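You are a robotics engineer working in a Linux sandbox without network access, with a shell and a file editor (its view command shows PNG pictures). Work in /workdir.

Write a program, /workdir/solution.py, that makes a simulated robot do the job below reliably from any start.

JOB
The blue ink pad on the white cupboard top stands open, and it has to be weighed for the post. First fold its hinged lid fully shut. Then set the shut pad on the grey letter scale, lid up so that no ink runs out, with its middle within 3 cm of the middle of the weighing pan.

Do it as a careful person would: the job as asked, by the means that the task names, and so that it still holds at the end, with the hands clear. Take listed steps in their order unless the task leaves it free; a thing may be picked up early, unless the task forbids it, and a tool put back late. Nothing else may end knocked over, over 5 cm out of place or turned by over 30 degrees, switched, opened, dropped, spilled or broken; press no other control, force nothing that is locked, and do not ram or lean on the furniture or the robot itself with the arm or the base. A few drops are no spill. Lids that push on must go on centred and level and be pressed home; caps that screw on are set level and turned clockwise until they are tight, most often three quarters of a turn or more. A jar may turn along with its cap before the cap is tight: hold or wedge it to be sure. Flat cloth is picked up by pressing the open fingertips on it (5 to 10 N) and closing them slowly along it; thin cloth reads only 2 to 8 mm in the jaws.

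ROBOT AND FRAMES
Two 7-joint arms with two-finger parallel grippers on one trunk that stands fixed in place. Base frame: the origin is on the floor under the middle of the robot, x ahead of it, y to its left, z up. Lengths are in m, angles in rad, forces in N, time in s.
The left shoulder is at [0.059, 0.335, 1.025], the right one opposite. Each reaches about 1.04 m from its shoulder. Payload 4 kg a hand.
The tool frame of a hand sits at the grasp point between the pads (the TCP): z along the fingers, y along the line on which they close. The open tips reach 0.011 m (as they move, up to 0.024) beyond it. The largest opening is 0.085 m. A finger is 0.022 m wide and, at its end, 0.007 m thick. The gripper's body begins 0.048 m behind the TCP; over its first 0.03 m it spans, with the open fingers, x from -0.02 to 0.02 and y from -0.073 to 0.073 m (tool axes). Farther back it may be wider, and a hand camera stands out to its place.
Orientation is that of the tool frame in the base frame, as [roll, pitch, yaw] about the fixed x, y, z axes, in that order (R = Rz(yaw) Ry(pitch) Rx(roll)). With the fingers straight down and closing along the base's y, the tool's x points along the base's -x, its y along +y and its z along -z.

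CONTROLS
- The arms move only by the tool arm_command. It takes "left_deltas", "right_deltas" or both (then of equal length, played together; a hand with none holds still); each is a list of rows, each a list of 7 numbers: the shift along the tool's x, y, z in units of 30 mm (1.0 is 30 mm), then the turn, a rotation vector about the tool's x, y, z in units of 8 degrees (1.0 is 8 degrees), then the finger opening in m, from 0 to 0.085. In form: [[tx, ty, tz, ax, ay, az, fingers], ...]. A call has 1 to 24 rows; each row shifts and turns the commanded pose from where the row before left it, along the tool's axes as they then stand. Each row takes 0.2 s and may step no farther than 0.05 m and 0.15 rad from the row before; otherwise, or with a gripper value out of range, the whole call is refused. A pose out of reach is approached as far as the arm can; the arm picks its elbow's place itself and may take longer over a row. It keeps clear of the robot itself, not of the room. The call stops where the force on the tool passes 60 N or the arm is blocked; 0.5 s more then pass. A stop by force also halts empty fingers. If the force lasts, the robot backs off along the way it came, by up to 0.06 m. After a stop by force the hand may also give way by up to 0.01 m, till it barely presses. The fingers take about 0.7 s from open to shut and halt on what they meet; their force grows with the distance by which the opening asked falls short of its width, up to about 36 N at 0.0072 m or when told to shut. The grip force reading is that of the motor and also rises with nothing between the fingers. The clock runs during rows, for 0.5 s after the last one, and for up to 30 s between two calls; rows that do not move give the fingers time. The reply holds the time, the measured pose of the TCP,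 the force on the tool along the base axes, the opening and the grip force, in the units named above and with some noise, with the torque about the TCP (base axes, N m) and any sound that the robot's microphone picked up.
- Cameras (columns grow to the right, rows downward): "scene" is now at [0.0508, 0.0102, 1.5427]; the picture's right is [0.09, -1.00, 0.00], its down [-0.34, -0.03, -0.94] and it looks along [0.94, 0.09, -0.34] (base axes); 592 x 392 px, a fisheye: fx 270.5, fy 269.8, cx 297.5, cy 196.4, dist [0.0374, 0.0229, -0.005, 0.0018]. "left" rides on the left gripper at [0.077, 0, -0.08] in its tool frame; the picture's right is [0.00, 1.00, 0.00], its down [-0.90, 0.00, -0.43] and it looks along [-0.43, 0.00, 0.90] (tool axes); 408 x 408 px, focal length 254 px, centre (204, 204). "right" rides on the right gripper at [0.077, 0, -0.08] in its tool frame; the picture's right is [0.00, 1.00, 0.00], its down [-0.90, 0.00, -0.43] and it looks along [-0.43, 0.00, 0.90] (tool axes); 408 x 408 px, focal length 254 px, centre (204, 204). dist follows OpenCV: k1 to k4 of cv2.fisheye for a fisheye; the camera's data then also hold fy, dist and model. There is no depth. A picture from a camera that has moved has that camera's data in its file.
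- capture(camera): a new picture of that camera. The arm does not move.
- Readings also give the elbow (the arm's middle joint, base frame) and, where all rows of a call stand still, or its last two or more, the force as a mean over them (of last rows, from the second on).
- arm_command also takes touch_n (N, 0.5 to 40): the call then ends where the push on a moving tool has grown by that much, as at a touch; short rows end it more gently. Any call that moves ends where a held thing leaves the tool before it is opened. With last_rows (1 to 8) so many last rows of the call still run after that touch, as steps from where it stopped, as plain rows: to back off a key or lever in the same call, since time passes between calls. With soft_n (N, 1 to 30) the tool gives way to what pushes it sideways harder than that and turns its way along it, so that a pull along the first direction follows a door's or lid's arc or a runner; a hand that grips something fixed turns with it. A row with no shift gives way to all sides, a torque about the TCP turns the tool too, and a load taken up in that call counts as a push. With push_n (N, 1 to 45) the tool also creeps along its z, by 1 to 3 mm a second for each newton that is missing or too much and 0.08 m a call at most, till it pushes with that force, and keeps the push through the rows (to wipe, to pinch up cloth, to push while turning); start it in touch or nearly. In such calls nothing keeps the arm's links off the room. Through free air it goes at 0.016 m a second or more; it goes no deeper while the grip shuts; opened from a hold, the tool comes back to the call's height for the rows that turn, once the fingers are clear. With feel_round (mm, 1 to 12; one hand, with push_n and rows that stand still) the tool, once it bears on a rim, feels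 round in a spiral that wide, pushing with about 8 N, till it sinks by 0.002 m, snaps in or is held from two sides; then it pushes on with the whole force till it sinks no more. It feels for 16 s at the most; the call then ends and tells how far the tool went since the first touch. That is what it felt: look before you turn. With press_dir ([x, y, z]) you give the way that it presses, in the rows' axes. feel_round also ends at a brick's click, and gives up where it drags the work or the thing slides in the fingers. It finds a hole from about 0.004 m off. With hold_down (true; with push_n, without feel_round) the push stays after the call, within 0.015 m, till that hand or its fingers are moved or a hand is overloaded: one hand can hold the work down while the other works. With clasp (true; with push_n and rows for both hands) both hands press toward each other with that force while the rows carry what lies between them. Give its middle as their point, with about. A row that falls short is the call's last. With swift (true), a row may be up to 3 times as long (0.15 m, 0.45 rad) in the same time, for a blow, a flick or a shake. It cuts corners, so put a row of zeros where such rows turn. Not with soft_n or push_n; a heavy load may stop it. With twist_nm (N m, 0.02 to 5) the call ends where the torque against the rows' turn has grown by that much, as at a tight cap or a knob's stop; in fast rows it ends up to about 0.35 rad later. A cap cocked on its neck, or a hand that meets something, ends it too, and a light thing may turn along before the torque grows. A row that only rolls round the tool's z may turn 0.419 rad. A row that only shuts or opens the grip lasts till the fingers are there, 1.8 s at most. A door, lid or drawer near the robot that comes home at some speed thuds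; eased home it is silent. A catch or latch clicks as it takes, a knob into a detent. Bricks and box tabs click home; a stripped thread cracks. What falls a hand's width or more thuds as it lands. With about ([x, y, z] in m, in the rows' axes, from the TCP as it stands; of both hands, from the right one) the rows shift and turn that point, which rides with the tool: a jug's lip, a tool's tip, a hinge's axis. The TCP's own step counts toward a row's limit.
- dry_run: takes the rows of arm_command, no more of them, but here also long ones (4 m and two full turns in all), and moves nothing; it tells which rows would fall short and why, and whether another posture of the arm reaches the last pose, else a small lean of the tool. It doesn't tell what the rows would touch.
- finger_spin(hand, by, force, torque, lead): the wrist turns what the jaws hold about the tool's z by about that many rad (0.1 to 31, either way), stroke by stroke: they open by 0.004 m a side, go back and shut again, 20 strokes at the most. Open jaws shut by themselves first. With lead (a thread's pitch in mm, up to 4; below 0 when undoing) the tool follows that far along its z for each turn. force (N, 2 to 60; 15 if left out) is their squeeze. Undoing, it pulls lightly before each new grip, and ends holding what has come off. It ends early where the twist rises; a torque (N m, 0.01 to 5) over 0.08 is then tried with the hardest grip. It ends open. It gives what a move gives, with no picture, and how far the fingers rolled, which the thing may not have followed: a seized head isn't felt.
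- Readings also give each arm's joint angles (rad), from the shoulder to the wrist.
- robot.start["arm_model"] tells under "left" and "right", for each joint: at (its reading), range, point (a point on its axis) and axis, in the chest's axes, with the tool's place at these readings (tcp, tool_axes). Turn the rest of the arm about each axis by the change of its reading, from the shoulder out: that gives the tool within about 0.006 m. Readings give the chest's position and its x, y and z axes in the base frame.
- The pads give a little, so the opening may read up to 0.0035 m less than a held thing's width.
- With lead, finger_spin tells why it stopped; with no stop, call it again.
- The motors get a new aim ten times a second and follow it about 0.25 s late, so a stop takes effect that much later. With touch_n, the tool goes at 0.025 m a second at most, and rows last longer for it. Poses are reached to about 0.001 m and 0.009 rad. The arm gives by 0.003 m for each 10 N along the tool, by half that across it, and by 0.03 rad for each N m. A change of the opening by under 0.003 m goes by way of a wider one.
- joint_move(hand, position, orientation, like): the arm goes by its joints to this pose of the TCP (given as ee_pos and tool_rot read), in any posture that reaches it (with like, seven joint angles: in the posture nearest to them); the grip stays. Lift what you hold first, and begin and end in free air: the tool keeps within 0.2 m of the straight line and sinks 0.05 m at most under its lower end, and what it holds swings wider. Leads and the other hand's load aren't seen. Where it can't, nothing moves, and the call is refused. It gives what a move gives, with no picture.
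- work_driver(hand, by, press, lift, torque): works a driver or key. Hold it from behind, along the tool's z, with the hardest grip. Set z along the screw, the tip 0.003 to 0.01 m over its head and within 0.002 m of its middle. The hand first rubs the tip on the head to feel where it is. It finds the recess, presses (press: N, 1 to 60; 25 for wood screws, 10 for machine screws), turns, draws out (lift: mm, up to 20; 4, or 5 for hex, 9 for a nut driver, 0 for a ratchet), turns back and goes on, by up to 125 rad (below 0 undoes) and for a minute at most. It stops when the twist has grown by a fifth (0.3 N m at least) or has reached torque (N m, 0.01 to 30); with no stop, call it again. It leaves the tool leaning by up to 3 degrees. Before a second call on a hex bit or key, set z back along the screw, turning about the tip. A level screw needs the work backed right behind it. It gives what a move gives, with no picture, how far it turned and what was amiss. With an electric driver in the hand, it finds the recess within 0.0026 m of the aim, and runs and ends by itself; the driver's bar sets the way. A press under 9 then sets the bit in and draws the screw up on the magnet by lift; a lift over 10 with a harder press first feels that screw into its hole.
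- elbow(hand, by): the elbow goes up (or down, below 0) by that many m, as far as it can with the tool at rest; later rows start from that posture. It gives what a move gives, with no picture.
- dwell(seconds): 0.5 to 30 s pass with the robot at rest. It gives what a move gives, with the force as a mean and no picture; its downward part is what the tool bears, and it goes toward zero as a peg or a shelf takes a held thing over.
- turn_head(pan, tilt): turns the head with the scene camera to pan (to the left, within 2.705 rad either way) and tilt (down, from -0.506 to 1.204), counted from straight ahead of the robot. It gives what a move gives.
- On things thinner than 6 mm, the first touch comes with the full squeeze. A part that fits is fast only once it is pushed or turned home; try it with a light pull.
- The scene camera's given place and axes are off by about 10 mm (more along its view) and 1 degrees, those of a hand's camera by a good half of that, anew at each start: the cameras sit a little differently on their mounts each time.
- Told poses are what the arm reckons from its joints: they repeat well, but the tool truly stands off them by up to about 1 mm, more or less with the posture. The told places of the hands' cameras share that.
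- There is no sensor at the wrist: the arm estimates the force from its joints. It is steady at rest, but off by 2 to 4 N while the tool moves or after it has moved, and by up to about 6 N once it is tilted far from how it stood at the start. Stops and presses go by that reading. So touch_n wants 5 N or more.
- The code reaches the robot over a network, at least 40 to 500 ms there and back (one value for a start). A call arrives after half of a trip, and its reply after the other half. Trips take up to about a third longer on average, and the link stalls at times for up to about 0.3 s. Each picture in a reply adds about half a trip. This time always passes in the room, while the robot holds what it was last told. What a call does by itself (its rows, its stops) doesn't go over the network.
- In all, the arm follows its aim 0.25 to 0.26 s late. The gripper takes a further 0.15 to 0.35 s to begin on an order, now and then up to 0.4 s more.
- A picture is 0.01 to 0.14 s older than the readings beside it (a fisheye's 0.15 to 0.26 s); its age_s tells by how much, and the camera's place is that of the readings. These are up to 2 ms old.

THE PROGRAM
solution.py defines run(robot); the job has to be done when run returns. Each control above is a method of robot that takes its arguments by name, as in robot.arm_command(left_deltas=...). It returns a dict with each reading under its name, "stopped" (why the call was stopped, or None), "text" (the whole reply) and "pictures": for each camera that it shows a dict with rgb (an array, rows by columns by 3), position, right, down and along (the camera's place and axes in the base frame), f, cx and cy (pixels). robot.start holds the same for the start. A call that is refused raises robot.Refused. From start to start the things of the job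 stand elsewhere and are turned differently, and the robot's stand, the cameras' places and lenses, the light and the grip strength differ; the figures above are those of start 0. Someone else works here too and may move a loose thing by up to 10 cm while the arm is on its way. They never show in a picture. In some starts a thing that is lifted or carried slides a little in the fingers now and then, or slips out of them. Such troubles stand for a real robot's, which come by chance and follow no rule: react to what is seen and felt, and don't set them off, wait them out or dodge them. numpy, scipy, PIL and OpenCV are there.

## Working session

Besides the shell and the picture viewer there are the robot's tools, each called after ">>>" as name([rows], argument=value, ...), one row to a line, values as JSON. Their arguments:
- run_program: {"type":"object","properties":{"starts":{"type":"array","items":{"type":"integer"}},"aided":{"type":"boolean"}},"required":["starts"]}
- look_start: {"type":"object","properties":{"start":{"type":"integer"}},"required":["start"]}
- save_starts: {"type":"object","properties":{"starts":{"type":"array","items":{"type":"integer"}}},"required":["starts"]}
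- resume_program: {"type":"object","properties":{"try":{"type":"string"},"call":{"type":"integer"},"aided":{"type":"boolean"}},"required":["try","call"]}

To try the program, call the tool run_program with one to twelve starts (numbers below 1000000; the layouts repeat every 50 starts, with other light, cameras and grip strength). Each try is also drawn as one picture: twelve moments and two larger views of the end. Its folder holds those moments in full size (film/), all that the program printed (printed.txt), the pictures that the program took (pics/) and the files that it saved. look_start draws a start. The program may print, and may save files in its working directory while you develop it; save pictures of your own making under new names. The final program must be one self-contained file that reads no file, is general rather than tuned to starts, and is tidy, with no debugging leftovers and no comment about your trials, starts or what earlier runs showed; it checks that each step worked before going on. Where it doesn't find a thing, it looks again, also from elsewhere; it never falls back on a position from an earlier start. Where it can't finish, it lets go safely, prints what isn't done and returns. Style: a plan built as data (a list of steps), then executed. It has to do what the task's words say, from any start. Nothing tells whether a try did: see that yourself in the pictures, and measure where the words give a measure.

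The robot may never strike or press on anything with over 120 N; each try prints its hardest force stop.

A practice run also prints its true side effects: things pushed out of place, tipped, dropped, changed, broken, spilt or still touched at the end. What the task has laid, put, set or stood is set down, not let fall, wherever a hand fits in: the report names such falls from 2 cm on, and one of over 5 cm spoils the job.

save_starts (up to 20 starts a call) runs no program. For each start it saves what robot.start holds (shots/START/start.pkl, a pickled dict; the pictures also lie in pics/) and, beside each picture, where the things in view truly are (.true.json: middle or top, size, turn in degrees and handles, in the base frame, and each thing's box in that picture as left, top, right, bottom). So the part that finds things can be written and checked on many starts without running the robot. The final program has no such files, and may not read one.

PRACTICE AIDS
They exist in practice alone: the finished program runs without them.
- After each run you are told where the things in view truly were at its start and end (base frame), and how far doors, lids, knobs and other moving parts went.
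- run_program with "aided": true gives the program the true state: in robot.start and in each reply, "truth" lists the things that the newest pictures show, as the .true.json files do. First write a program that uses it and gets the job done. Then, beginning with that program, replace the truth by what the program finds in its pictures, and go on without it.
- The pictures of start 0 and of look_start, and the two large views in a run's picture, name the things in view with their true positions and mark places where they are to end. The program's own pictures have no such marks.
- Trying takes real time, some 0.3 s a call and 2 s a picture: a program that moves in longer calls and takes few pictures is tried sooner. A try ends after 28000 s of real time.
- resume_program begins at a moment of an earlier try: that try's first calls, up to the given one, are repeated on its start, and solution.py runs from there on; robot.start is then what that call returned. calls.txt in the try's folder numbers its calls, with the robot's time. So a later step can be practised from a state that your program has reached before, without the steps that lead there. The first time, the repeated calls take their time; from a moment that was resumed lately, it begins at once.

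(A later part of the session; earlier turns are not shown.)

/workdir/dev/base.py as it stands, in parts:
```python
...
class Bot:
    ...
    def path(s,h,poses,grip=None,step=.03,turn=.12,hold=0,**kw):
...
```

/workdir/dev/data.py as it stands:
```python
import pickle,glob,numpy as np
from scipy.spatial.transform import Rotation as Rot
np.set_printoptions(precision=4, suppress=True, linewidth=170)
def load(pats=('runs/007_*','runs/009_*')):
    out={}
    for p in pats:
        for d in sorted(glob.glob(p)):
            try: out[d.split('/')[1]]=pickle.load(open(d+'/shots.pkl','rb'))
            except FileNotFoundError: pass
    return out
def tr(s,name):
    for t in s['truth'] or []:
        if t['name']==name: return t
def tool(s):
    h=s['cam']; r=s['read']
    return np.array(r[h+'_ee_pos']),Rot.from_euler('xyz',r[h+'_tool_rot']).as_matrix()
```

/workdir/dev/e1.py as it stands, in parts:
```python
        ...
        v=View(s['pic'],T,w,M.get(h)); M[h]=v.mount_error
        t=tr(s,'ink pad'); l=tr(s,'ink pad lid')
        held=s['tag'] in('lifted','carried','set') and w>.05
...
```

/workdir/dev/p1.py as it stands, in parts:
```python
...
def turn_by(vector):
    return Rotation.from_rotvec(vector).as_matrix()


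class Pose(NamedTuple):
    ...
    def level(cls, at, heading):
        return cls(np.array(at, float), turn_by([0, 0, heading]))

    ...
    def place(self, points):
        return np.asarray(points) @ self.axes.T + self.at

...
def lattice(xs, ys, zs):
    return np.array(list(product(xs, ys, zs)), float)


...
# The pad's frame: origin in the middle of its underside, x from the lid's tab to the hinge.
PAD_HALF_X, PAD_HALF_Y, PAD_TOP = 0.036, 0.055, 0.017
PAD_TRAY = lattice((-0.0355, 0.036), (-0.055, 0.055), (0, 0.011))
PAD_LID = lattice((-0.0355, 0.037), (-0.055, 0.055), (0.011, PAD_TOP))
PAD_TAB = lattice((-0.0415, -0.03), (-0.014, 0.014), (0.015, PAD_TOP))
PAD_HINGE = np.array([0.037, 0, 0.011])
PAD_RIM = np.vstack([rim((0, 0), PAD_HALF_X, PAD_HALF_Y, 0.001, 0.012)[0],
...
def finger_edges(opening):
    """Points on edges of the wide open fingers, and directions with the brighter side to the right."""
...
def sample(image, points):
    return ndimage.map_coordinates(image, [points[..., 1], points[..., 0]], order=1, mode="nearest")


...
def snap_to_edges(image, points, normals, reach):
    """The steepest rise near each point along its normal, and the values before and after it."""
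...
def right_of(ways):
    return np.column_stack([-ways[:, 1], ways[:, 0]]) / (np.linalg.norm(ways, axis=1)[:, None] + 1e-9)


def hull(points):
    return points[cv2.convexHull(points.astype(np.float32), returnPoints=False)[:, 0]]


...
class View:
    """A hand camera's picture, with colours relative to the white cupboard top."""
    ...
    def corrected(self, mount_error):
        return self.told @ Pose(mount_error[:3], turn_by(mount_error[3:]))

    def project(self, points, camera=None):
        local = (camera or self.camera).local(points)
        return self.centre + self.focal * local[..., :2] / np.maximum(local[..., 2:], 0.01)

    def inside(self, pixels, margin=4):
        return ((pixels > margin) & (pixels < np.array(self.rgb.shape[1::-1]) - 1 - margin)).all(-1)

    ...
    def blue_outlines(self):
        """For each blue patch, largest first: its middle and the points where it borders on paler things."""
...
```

View /workdir/pics/v.png

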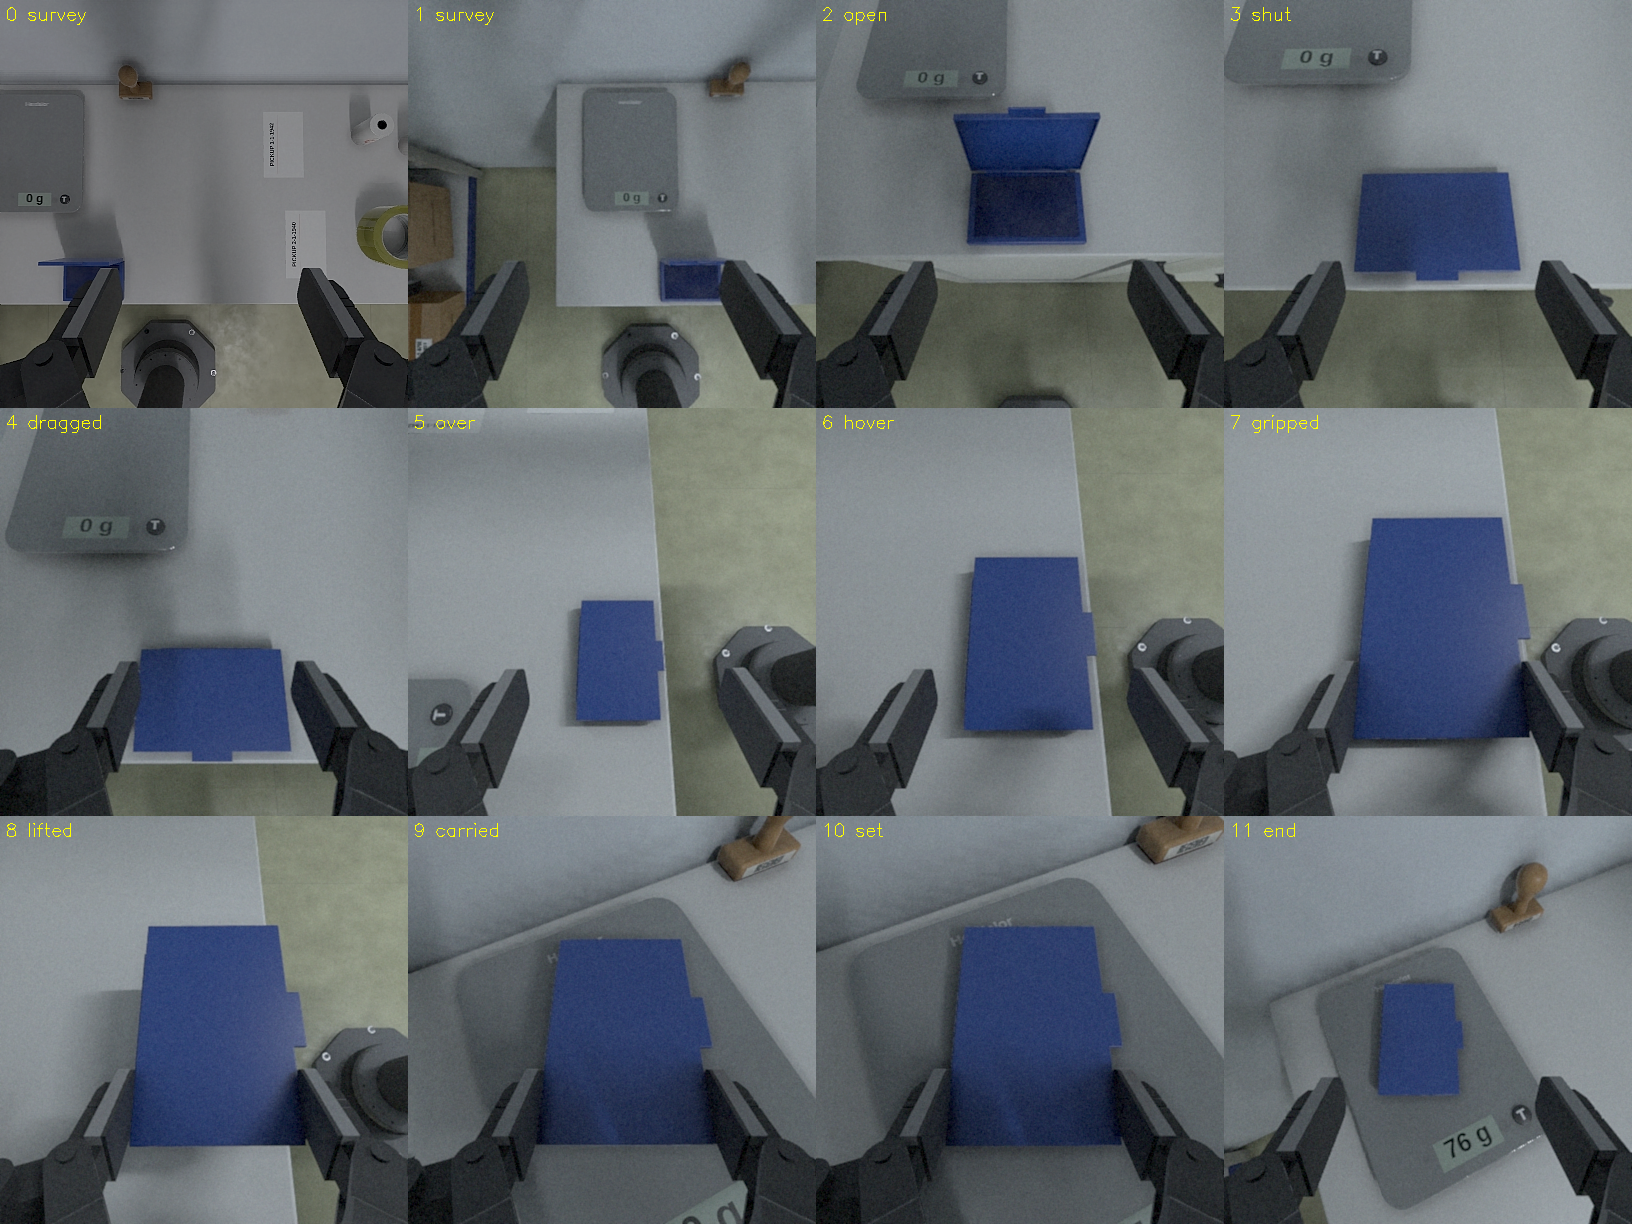

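```bash
cd /workdir && cat > dev/z2.py <<'EOF'
import sys; sys.path.insert(0,'dev')
from data import *
from p1 import *
import p1
D=load()
ims=[]
for k,i in (('009_start9',0),('009_start32',1),('009_start2',6)):
    s=D[k][i]; h=s['cam']; T=Pose(*tool(s)); w=s['read'][h+'_gripper_width']
    v=View(s['pic'],T,w)
    P,W=finger_edges(w); px=v.project(T.place(P))
    im=(255*np.clip(v.rgb*2,0,1)**.6).astype(np.uint8)[:,:,::-1]
    im=(255*np.clip(s['pic']['rgb']/120.,0,1)**.6).astype(np.uint8)[:,:,::-1]
    x0,y0,S=20,235,5
    c=cv2.resize(im[y0:y0+150,x0:x0+120],None,fx=S,fy=S,interpolation=cv2.INTER_CUBIC)
    for p in px: cv2.circle(c,(int((p[0]-x0+.5)*S),int((p[1]-y0+.5)*S)),2,(0,0,255),-1)
    ims.append(c)
cv2.imwrite('pics/v.png',np.hstack(ims))
EOF
python3 dev/z2.py; python3 - <<'EOF'
import pickle,glob,numpy as np
A=[]
for s in range(40):
    d=pickle.load(open(f'/workdir/shots/{s}/start.pkl','rb'))
    A.append(np.r_[d['left_ee_pos'],d['right_ee_pos'],d['left_tool_rot'],d['right_tool_rot'],d['pictures']['left']['f'],d['pictures']['right']['f']])
A=np.array(A); print(A.min(0).round(2)); print(A.max(0).round(2))
print(d.keys())
EOF
grep -h "press" runs/009_start32/log.txt | cut -c200-900
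```

```text
[ 3.700e-01  4.000e-02  1.020e+00  4.000e-01 -4.600e-01  1.020e+00
 -3.140e+00 -0.000e+00 -3.140e+00 -3.140e+00  0.000e+00 -3.140e+00
  2.542e+02  2.542e+02]
[ 5.400e-01  2.800e-01  1.120e+00  5.300e-01 -1.300e-01  1.120e+00
  3.140e+00  0.000e+00  3.140e+00  3.140e+00  0.000e+00  3.140e+00
  2.542e+02  2.542e+02]
dict_keys(['stopped', 'text', 'clock', 'left_ee_pos', 'left_tool_rot', 'left_contact_force', 'left_torque', 'left_gripper_width', 'left_finger_force', 'left_joint angles', 'left_elbow', 'right_ee_pos', 'right_tool_rot', 'right_contact_force', 'right_torque', 'right_gripper_width', 'right_finger_force', 'right_joint angles', 'right_elbow', 'chest position', 'chest axes', 'head pan, tilt', 'pictures', 'arm_model'])
 tool changed by as much as was asked; the commanded pose now lies on the row's line, as far along as the tool got")
```

View /workdir/pics/v.png

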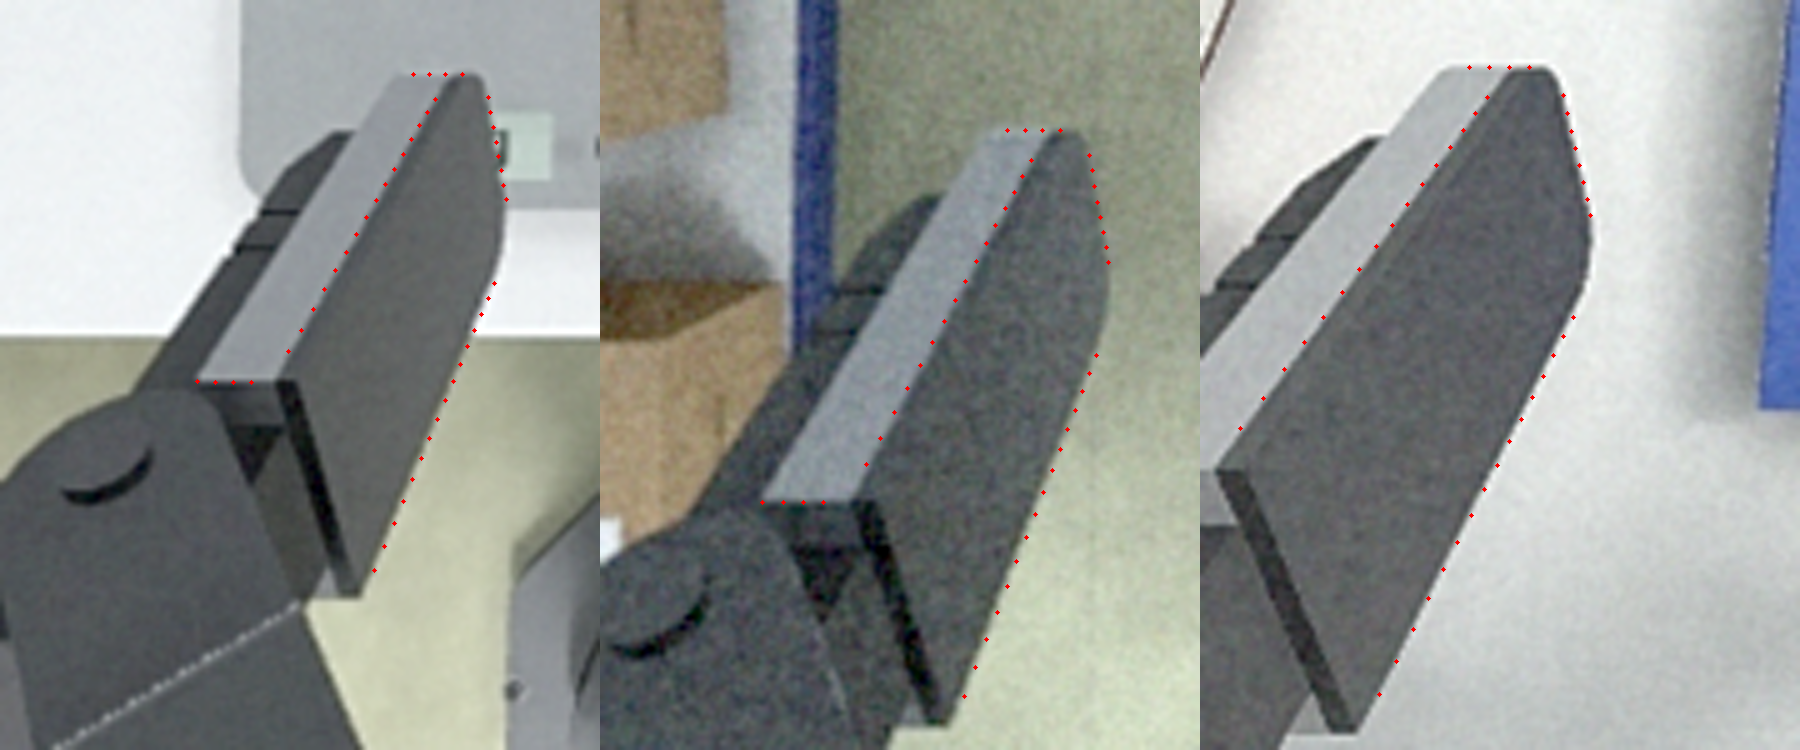

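```bash
cd /workdir && cat > dev/j.py <<'EOF'
import sys; sys.path.insert(0,'dev')
from data import *
from p1 import *
from scipy.sparse import lil_matrix
D=load()
def fedges(w,k):
    y=w/2
    E=[((-0.011, y+k[0], 0.005), (-0.011, y+k[0], -0.024), 16),
       ((0.006, y, 0.011+k[1]), (-0.006, y, 0.011+k[1]), 8),
       ((0.011, y + 0.0017+k[2], -0.024), (0.011, y + 0.0017+k[2], 0.004), 16),
       ((0.011, y + 0.0065, -0.0265+k[3]), (0.011, y + 0.003, -0.0265+k[3]), 4),
       ((0.0095, y + 0.006, 0.0098+k[4]), (0.0095, y + 0.0015, 0.0098+k[4]), 4)]
    P=np.vstack([np.linspace(a,b,n) for a,b,n in E]); W=np.vstack([np.tile(np.subtract(b,a),(n,1)) for a,b,n in E]); I=np.concatenate([[i]*e[2] for i,e in enumerate(E)])
    return np.vstack([P,P*[1,-1,1]]),np.vstack([W,W*[-1,1,-1]]),np.r_[I,I]
def blocks(pose,lid,m):
    tray=lattice((-m[0],m[1]),(-m[2],m[2]),(0,m[3])); L=lattice((-m[4],m[5]),(-m[6],m[6]),(m[13],m[7])); T=lattice((-m[8],-.03),(-m[9],m[9]),(m[10],m[7]))
    H=np.array([m[11],0,m[12]]); l=pose@Pose(H,turn_by([0,lid,0]))
    return [pose.place(tray),l.place(L-H),l.place(T-H)]
def sd(v,cam,o,B):
    out=[]
    for b in B:
        c=hull(v.project(b,cam)); n=-right_of(np.roll(c,-1,0)-c); out.append((o@n.T-(c*n).sum(1)).max(1))
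    return np.min(out,0)
m0=np.array([.0355,.036,.055,.011,.0355,.037,.055,.017,.0415,.014,.015,.037,.011,.011])
cams=[];E0=[];obs=[];fo=[]
for k,sh in D.items():
    M={}
    for s in sh:
        h=s['cam']; T=Pose(*tool(s)); w=s['read'][h+'_gripper_width']
        v=View(s['pic'],T,w,M.get(h))
        if h not in M:
            M[h]=v.mount_error; cams.append((k,h)); E0.append(v.mount_error)
        ci=cams.index((k,h))
        if w>.084 and s['tag'] in('survey','open','over','shut'):
            P,W,I=fedges(w,np.zeros(5)); P,A=T.place(P),T.place(P+.01*W); px=v.project(P); n=right_of(v.project(A)-px)
            f,d,l=snap_to_edges(v.rgb.max(2),px,n,2.5); g=(l>1.25*d)&v.inside(px)
            if s['tag']=='survey': print(k,h,[round(g[I==i].mean(),1) for i in range(5)])
            fo.append((v,T,w,f,n,g,ci))
        t=tr(s,'ink pad'); l=tr(s,'ink pad lid')
        if not t or not l or s['tag'] in('lifted','carried','set') or t['tilt']: continue
        pose=Pose.level(np.array(t['centre'])-[0,0,.007],np.radians(t['yaw']+90)); lid=np.radians(l['now'])
        for mid,o in v.blue_outlines():
            if np.median(np.abs(sd(v,None,o,blocks(pose,lid,m0))))<4: obs.append((v,o[::2],pose,lid,ci,s['tag'])); break
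print(len(obs),len(fo),len(cams))
NM=len(m0)+5+1
def parts(x):
    m=x[:len(m0)]; k=x[len(m0):NM-1]; b=x[NM-1]*1000; E=x[NM:].reshape(-1,6)
    r=[sd(v,v.corrected(E[ci]),o,blocks(pose,lid,m))-b for v,o,pose,lid,ci,_ in obs]
    r+=[((v.project(T.place(fedges(w,k)[0]),v.corrected(E[ci]))-f)*n).sum(1)[g] for v,T,w,f,n,g,ci in fo]
    return r,E,m,k
def F(x):
    r,E,m,k=parts(x); return np.concatenate(r+[(E/View.MOUNT_SPREAD).ravel(),(m-m0)/.001,k/.001])
x0=np.r_[m0,np.zeros(6),np.ravel(E0)]; r,_,_,_=parts(x0); n=len(F(x0)); S=lil_matrix((n,len(x0))); i=0
for rr,ci in zip(r,[o[4] for o in obs]+[o[6] for o in fo]): S[i:i+len(rr),:NM]=1; S[i:i+len(rr),NM+6*ci:NM+6*ci+6]=1; i+=len(rr)
for j in range(6*len(cams)): S[i+j,NM+j]=1
S[i+6*len(cams):,:NM]=1
R=least_squares(F,x0,jac_sparsity=S,loss='soft_l1',f_scale=.5,x_scale=1e-3,max_nfev=40)
r,E,m,k=parts(R.x)
for a,b in zip('trayfront trayback trayy trayh lidfront lidback lidy top tab taby tabz hx hz lidz'.split(),m): print(a,round(b*1000,2))
print('fingers',k*1000,'bias px',R.x[NM-1]*1000); dE=E-np.array(E0); print('cam change mean',dE.mean(0)*1000,'sd',dE.std(0)*1000); print('cam mean',E.mean(0)*1000,E.std(0)*1000)
import collections; st=collections.defaultdict(list)
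for rr,o in zip(r,obs): st[o[5]].append((np.mean(rr),np.sqrt(np.mean(np.minimum(rr**2,9)))))
for a,b in st.items(): print(a,np.mean(b,0))
EOF
time python3 dev/j.py
```

```text
007_start0 right [np.float64(1.0), np.float64(1.0), np.float64(1.0), np.float64(1.0), np.float64(1.0)]
007_start0 left [np.float64(1.0), np.float64(1.0), np.float64(1.0), np.float64(1.0), np.float64(0.8)]
007_start4 right [np.float64(1.0), np.float64(1.0), np.float64(1.0), np.float64(1.0), np.float64(1.0)]
007_start4 left [np.float64(1.0), np.float64(1.0), np.float64(1.0), np.float64(1.0), np.float64(0.8)]
007_start8 right [np.float64(1.0), np.float64(1.0), np.float64(1.0), np.float64(1.0), np.float64(0.8)]
007_start8 left [np.float64(1.0), np.float64(1.0), np.float64(1.0), np.float64(1.0), np.float64(0.8)]
009_start10 right [np.float64(1.0), np.float64(1.0), np.float64(1.0), np.float64(0.9), np.float64(1.0)]
009_start10 left [np.float64(1.0), np.float64(1.0), np.float64(1.0), np.float64(1.0), np.float64(0.8)]
009_start16 right [np.float64(1.0), np.float64(1.0), np.float64(1.0), np.float64(1.0), np.float64(0.8)]
009_start16 left [np.float64(1.0), np.float64(1.0), np.float64(1.0), np.float64(1.0), np.float64(0.8)]
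009_start2 right [np.float64(0.8), np.float64(1.0), np.float64(1.0), np.float64(0.1), np.float64(0.9)]
009_start2 left [np.float64(1.0), np.float64(1.0), np.float64(1.0), np.float64(0.9), np.float64(0.8)]
009_start20 right [np.float64(1.0), np.float64(1.0), np.float64(1.0), np.float64(1.0), np.float64(1.0)]
009_start20 left [np.float64(1.0), np.float64(1.0), np.float64(1.0), np.float64(1.0), np.float64(0.8)]
009_start26 right [np.float64(1.0), np.float64(1.0), np.float64(1.0), np.float64(1.0), np.float64(1.0)]
009_start26 left [np.float64(1.0), np.float64(1.0), np.float64(1.0), np.float64(1.0), np.float64(0.8)]
009_start32 right [np.float64(1.0), np.float64(1.0), np.float64(1.0), np.float64(1.0), np.float64(0.8)]
009_start32 left [np.float64(1.0), np.float64(1.0), np.float64(1.0), np.float64(1.0), np.float64(0.8)]
009_start36 right [np.float64(1.0), np.float64(1.0), np.float64(1.0), np.float64(1.0), np.float64(1.0)]
009_start36 left [np.float64(1.0), np.float64(1.0), np.float64(1.0), np.float64(0.9), np.float64(0.8)]
009_start9 right [np.float64(1.0), np.float64(1.0), np.float64(1.0), np.float64(1.0), np.float64(0.9)]
009_start9 left [np.float64(1.0), np.float64(1.0), np.float64(1.0), np.float64(1.0), np.float64(0.5)]
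95 55 22
trayfront 34.24
trayback 35.14
trayy 54.27
trayh 10.8
lidfront 35.6
lidback 36.44
lidy 54.92
top 15.63
tab 41.66
taby 13.97
tabz 15.63
hx 37.24
hz 11.41
lidz 12.56
fingers [ 0.0589  0.009  -0.2314  0.0695 -0.2767] bias px 0.07885546656348501
cam change mean [-0.1329 -0.2082  0.2946 -3.6887  1.414  -0.2029] sd [0.6037 0.4176 0.3189 4.1938 5.2972 3.5142]
cam mean [-0.947  -0.0618  1.8878  2.1445  1.0616 -0.1353] [2.8171 2.9044 7.519  7.8298 6.6565 7.7676]
survey [-0.0559  0.8481]
open [-0.051   0.6912]
shut [-0.0552  0.5542]
dragged [-0.1219  0.9542]
over [0.1271 0.6269]
hover [0.0407 0.6603]
gripped [-0.0126  0.6487]
end [0.0537 0.6164]
real	0m19.860s
user	0m24.972s
sys	0m1.103s
```

```bash
cd /workdir && python3 - <<'EOF'
s=open('dev/p1.py').read()
s=s.replace('''PAD_HALF_X, PAD_HALF_Y, PAD_TOP = 0.036, 0.055, 0.017
PAD_TRAY = lattice((-0.0355, 0.036), (-0.055, 0.055), (0, 0.011))
PAD_LID = lattice((-0.0355, 0.037), (-0.055, 0.055), (0.011, PAD_TOP))
PAD_TAB = lattice((-0.0415, -0.03), (-0.014, 0.014), (0.015, PAD_TOP))
PAD_HINGE = np.array([0.037, 0, 0.011])''','''PAD_HALF_X, PAD_HALF_Y, PAD_TOP = 0.036, 0.055, 0.016
PAD_TRAY = lattice((-0.0345, 0.035), (-0.0543, 0.0543), (0, 0.011))
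PAD_LID = lattice((-0.0357, 0.0364), (-PAD_HALF_Y, PAD_HALF_Y), (0.012, PAD_TOP))
PAD_TAB = lattice((-0.0417, -0.03), (-0.014, 0.014), (0.015, PAD_TOP))
PAD_HINGE = np.array([0.037, 0, 0.0113])''')
s=s.replace('y + 0.0017','y + 0.0015').replace('0.0098','0.0095')
open('dev/p1.py','w').write(s)
EOF
python3 dev/e1.py
cat > dev/o.py <<'EOF'
import sys; sys.path.insert(0,'dev')
from data import *
from p1 import *
D=load(); CELL=.004
X,Y=np.meshgrid(np.arange(.4,1.2,CELL),np.arange(-.7,.6,CELL),indexing='ij'); G=np.stack([X,Y,0*X+.8],-1)
rows=[]
for k,sh in list(D.items())[:11:2]:
    ims=[]
    for s in sh[:2]:
        h=s['cam']; v=View(s['pic'],Pose(*tool(s)),s['read'][h+'_gripper_width']); px=v.project(G)
        seen=v.inside(px)&(sample(v.hand.astype(float),px)==0)
        rgb=np.stack([sample(cv2.GaussianBlur(v.rgb[...,i],(0,0),1.2),px) for i in range(3)],-1)
        g=rgb.mean(-1); warm=(rgb[...,:2].max(-1)-rgb[...,2])/(g+.05)
        ims+=[(np.clip(rgb*200,0,255)*seen[...,None])[::-1,::-1,::-1].astype(np.uint8),cv2.applyColorMap((np.clip(warm*500+50,0,255)*seen)[::-1,::-1].astype(np.uint8),cv2.COLORMAP_JET)]
    rows.append(np.hstack(ims))
cv2.imwrite('pics/v.png',cv2.resize(np.vstack(rows),None,fx=1.3,fy=1.3))
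EOF
python3 dev/o.py
```

```text
007_start0 dragged right [-0.4  0.7 -3.3] -0.1 0.4 0.0 0.42
007_start0 carried left [ 5.8 -5.  -9.4] 2.7 0.0 5.3 0.85
007_start0 set left [1.9 2.  1.6] 0.2 50.6 0.0 0.83
007_start4 survey right [ 1.   1.3 -1.1] 0.0 3.9 0.0 0.6
007_start4 survey left NONE [0.626, -0.162, 0.807] 0.9s
007_start8 survey left [ 2.7 -5.4 -9.2] 0.3 3.3 0.0 0.21
007_start8 set left NONE [0.855, -0.079, 0.807] 0.0s
009_start10 carried left [-40.1 -19.2  28.9] -89.4 6.7 0.0 0.35
009_start10 set left [-33.3 -19.2  24.8] -89.7 0.9 0.0 0.3
009_start16 survey left NONE [0.878, -0.205, 0.807] 1.1s
009_start20 survey left [-0.3 -0.4 -8.1] -0.1 1.4 0.0 0.22
009_start32 survey right NONE [0.624, 0.035, 0.807] 0.3s
009_start32 survey left [-14.1  -6.3 -46.9] -0.0 5.4 0.0 0.34
009_start9 survey right [-12.9  -4.1 -39.8] -0.4 4.5 0.0 0.29
009_start9 survey left [ 679.8 -127.6  236.8] 90.0 -3.4 0.0 0.33
survey 19 mean [34.83 -7.2   5.46  4.7   1.3   0.    0.27  0.36] sd [152.09  28.51  56.04  20.1    1.89   0.     0.11   0.13] maxfit [0.6  0.83]
open 11 mean [ 0.57  0.14 -0.17  0.08 -0.2   0.    0.47  0.16] sd [0.79 0.95 1.03 0.19 0.61 0.   0.15 0.17] maxfit [0.69 0.52]
shut 11 mean [ 0.23  0.09 -0.65  0.04  0.6   0.    0.26  0.03] sd [0.53 0.95 0.96 0.14 0.21 0.   0.08 0.  ] maxfit [0.47 0.04]
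dragged 11 mean [-0.05  0.41 -0.77  0.01  0.01  0.    0.29  0.06] sd [0.8  0.68 1.25 0.22 0.54 0.   0.09 0.05] maxfit [0.43 0.16]
over 11 mean [ 0.62  0.01  0.63  0.06 -0.18  0.    0.38  0.03] sd [0.61 0.9  0.98 0.19 0.47 0.   0.08 0.  ] maxfit [0.54 0.04]
hover 11 mean [ 0.12  0.14 -0.08  0.06 -0.06  0.    0.33  0.03] sd [0.74 0.77 0.61 0.18 0.29 0.   0.07 0.  ] maxfit [0.44 0.04]
gripped 11 mean [ 0.08 -0.01 -0.14 -0.03 -0.07  0.    0.22  0.03] sd [0.65 0.74 0.52 0.29 0.33 0.   0.06 0.  ] maxfit [0.33 0.04]
lifted 11 mean [-0.18 -0.11 -0.18 -0.06  0.1   0.21  0.19  0.03] sd [0.62 0.64 0.63 0.28 0.22 0.33 0.06 0.  ] maxfit [0.33 0.04]
carried 11 mean [-3.66 -2.68  1.35 -7.81  0.5   0.36  0.31  0.1 ] sd [11.7   5.42  9.1  25.81  1.97  1.6   0.19  0.14] maxfit [0.85 0.53]
set 10 mean [-3.41 -2.11  2.42 -8.86  5.11  0.3   0.35  0.08] sd [10.01  5.75  7.51 26.94 15.17  0.19  0.18  0.14] maxfit [0.83 0.51]
end 11 mean [ 0.16 -0.24 -0.21  0.11 -0.15  0.    0.38  0.04] sd [0.71 1.11 1.07 0.27 0.49 0.   0.1  0.02] maxfit [0.54 0.09]
```

View /workdir/pics/v.png

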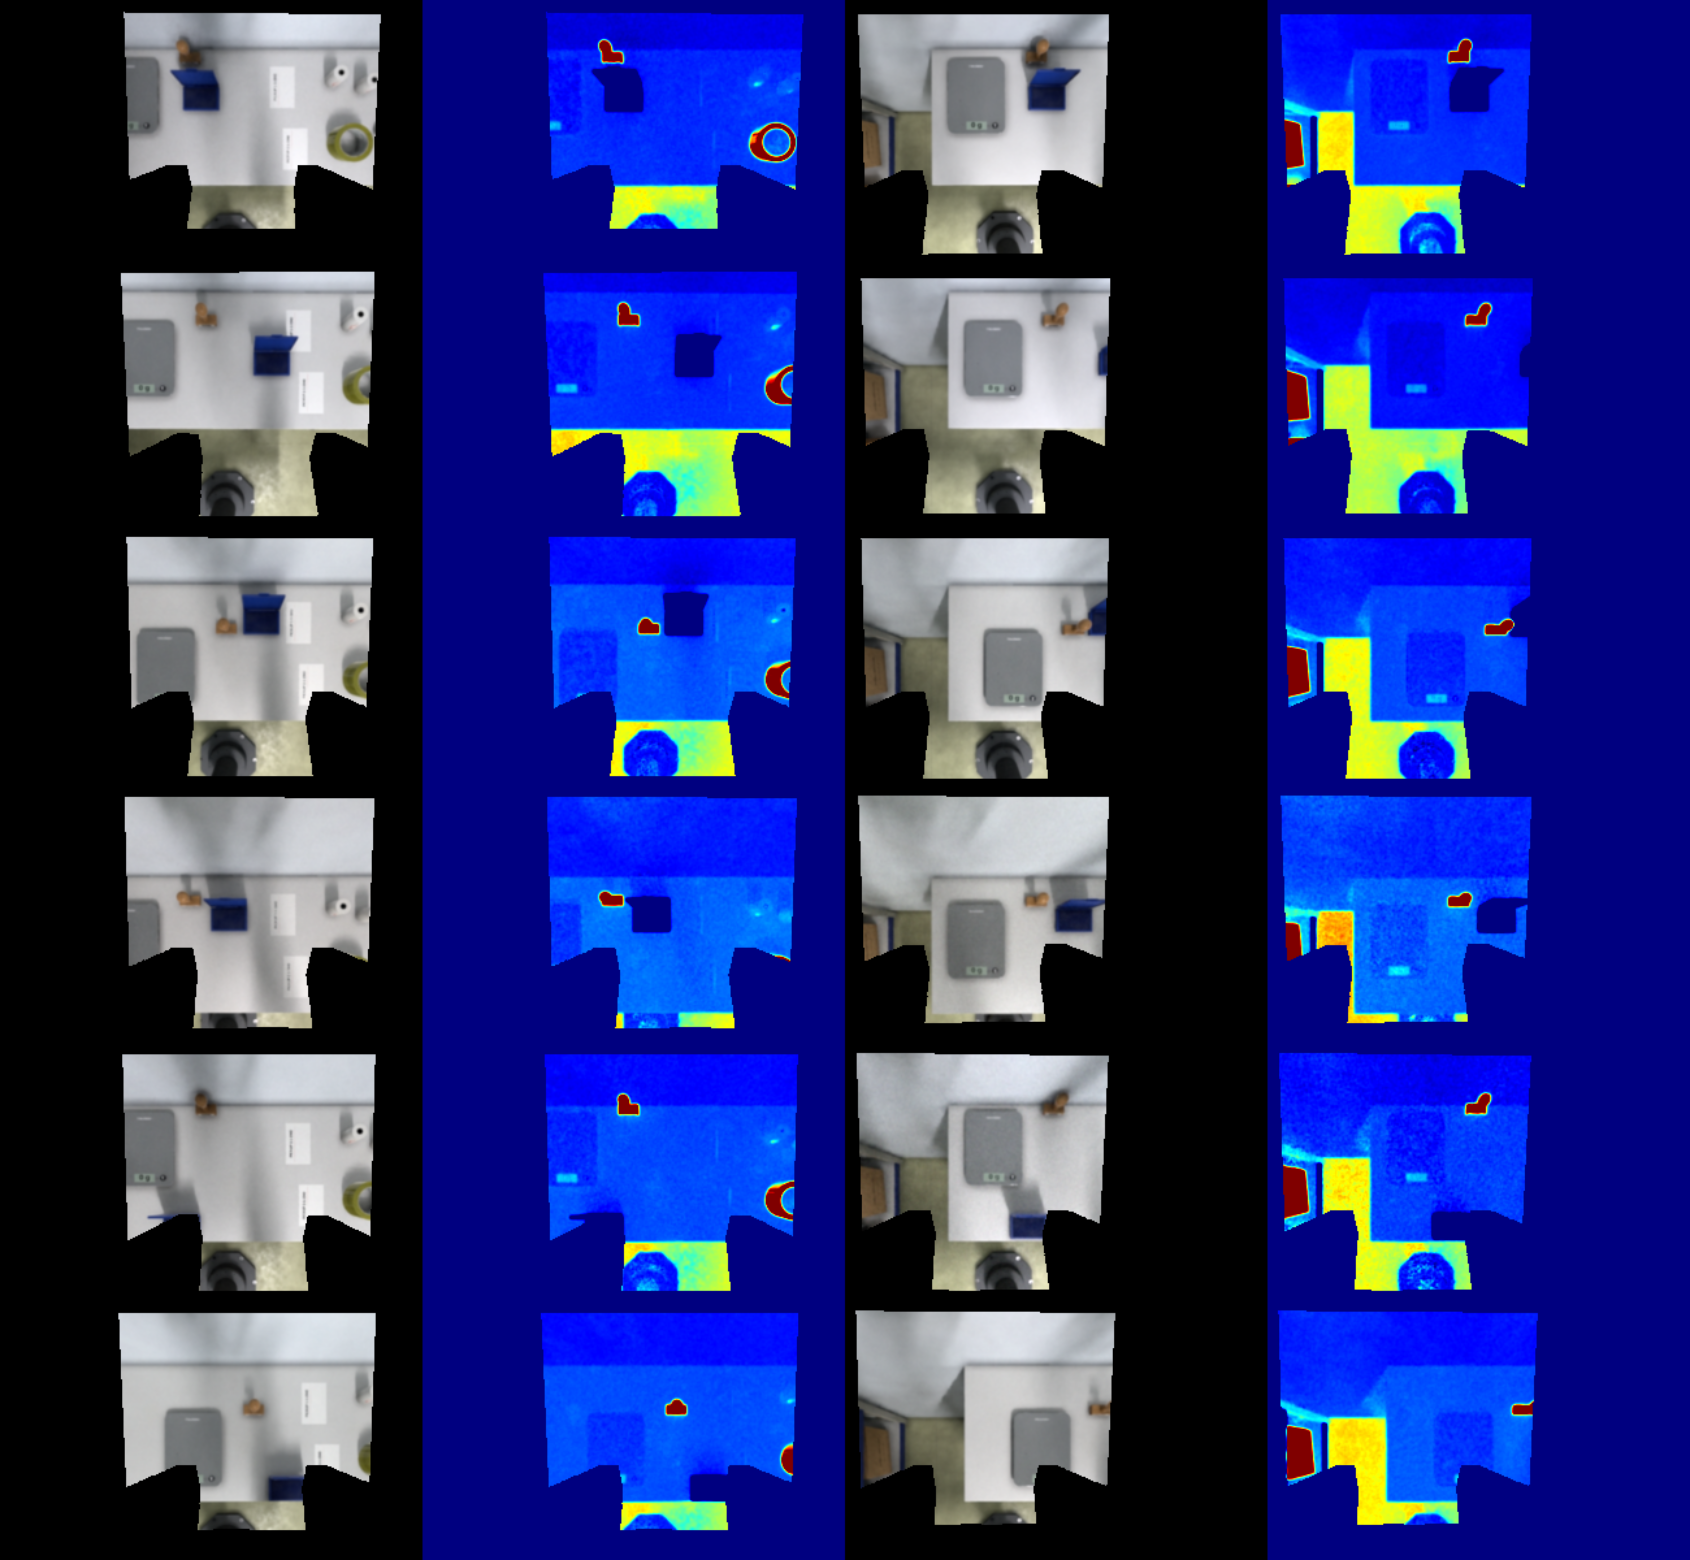

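```bash
cd /workdir && python3 - <<'EOF'
import pickle,numpy as np
d=pickle.load(open('shots/3/start.pkl','rb')); m=d['arm_model']['left']
P=np.array(m['point']); print(P, m['tcp'], m['range'])
print(np.linalg.norm(P[3]-P[1]),np.linalg.norm(P[5]-P[3]),np.linalg.norm(np.array(m['tcp'])-P[5]))
EOF
cat runs/009_start10/calls.txt | cut -c1-200 | tail -22; ls runs/009_start10/pics | head -5
```

```text
[[ 0.06    0.33   -0.1284]
 [ 0.0586  0.3352  0.    ]
 [ 0.1374  0.3623  0.1933]
 [ 0.2155  0.3776  0.3882]
 [ 0.3954  0.2844  0.3389]
 [ 0.488   0.2398  0.313 ]
 [ 0.4878  0.2397  0.1456]] [0.4877, 0.2397, 0.0035] [[-3.05433, 3.05433], [-2.19911, 2.19911], [-3.05433, 3.05433], [0.03491, 2.53073], [-3.05433, 3.05433], [-2.04204, 2.04204], [-3.05433, 3.05433]]
0.4208498663419058 0.31448391055823505 0.30950016155084636
21 51.4 s arm_command
22 55.5 s arm_command
23 55.8 s capture
24 57.4 s arm_command
25 57.6 s capture
26 58.6 s arm_command
27 59.6 s arm_command
28 60.5 s arm_command
29 62.6 s arm_command
30 65.1 s arm_command
31 65.3 s capture
32 67.7 s arm_command
33 67.9 s capture
34 71.0 s arm_command
35 71.2 s capture
36 72.2 s arm_command
37 74.0 s arm_command
38 74.2 s capture
39 76.9 s arm_command
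40 78.4 s arm_command
41 80.1 s arm_command
42 80.3 s capture
000_left.json
000_left.png
000_right.json
000_right.png
000_scene.json
```

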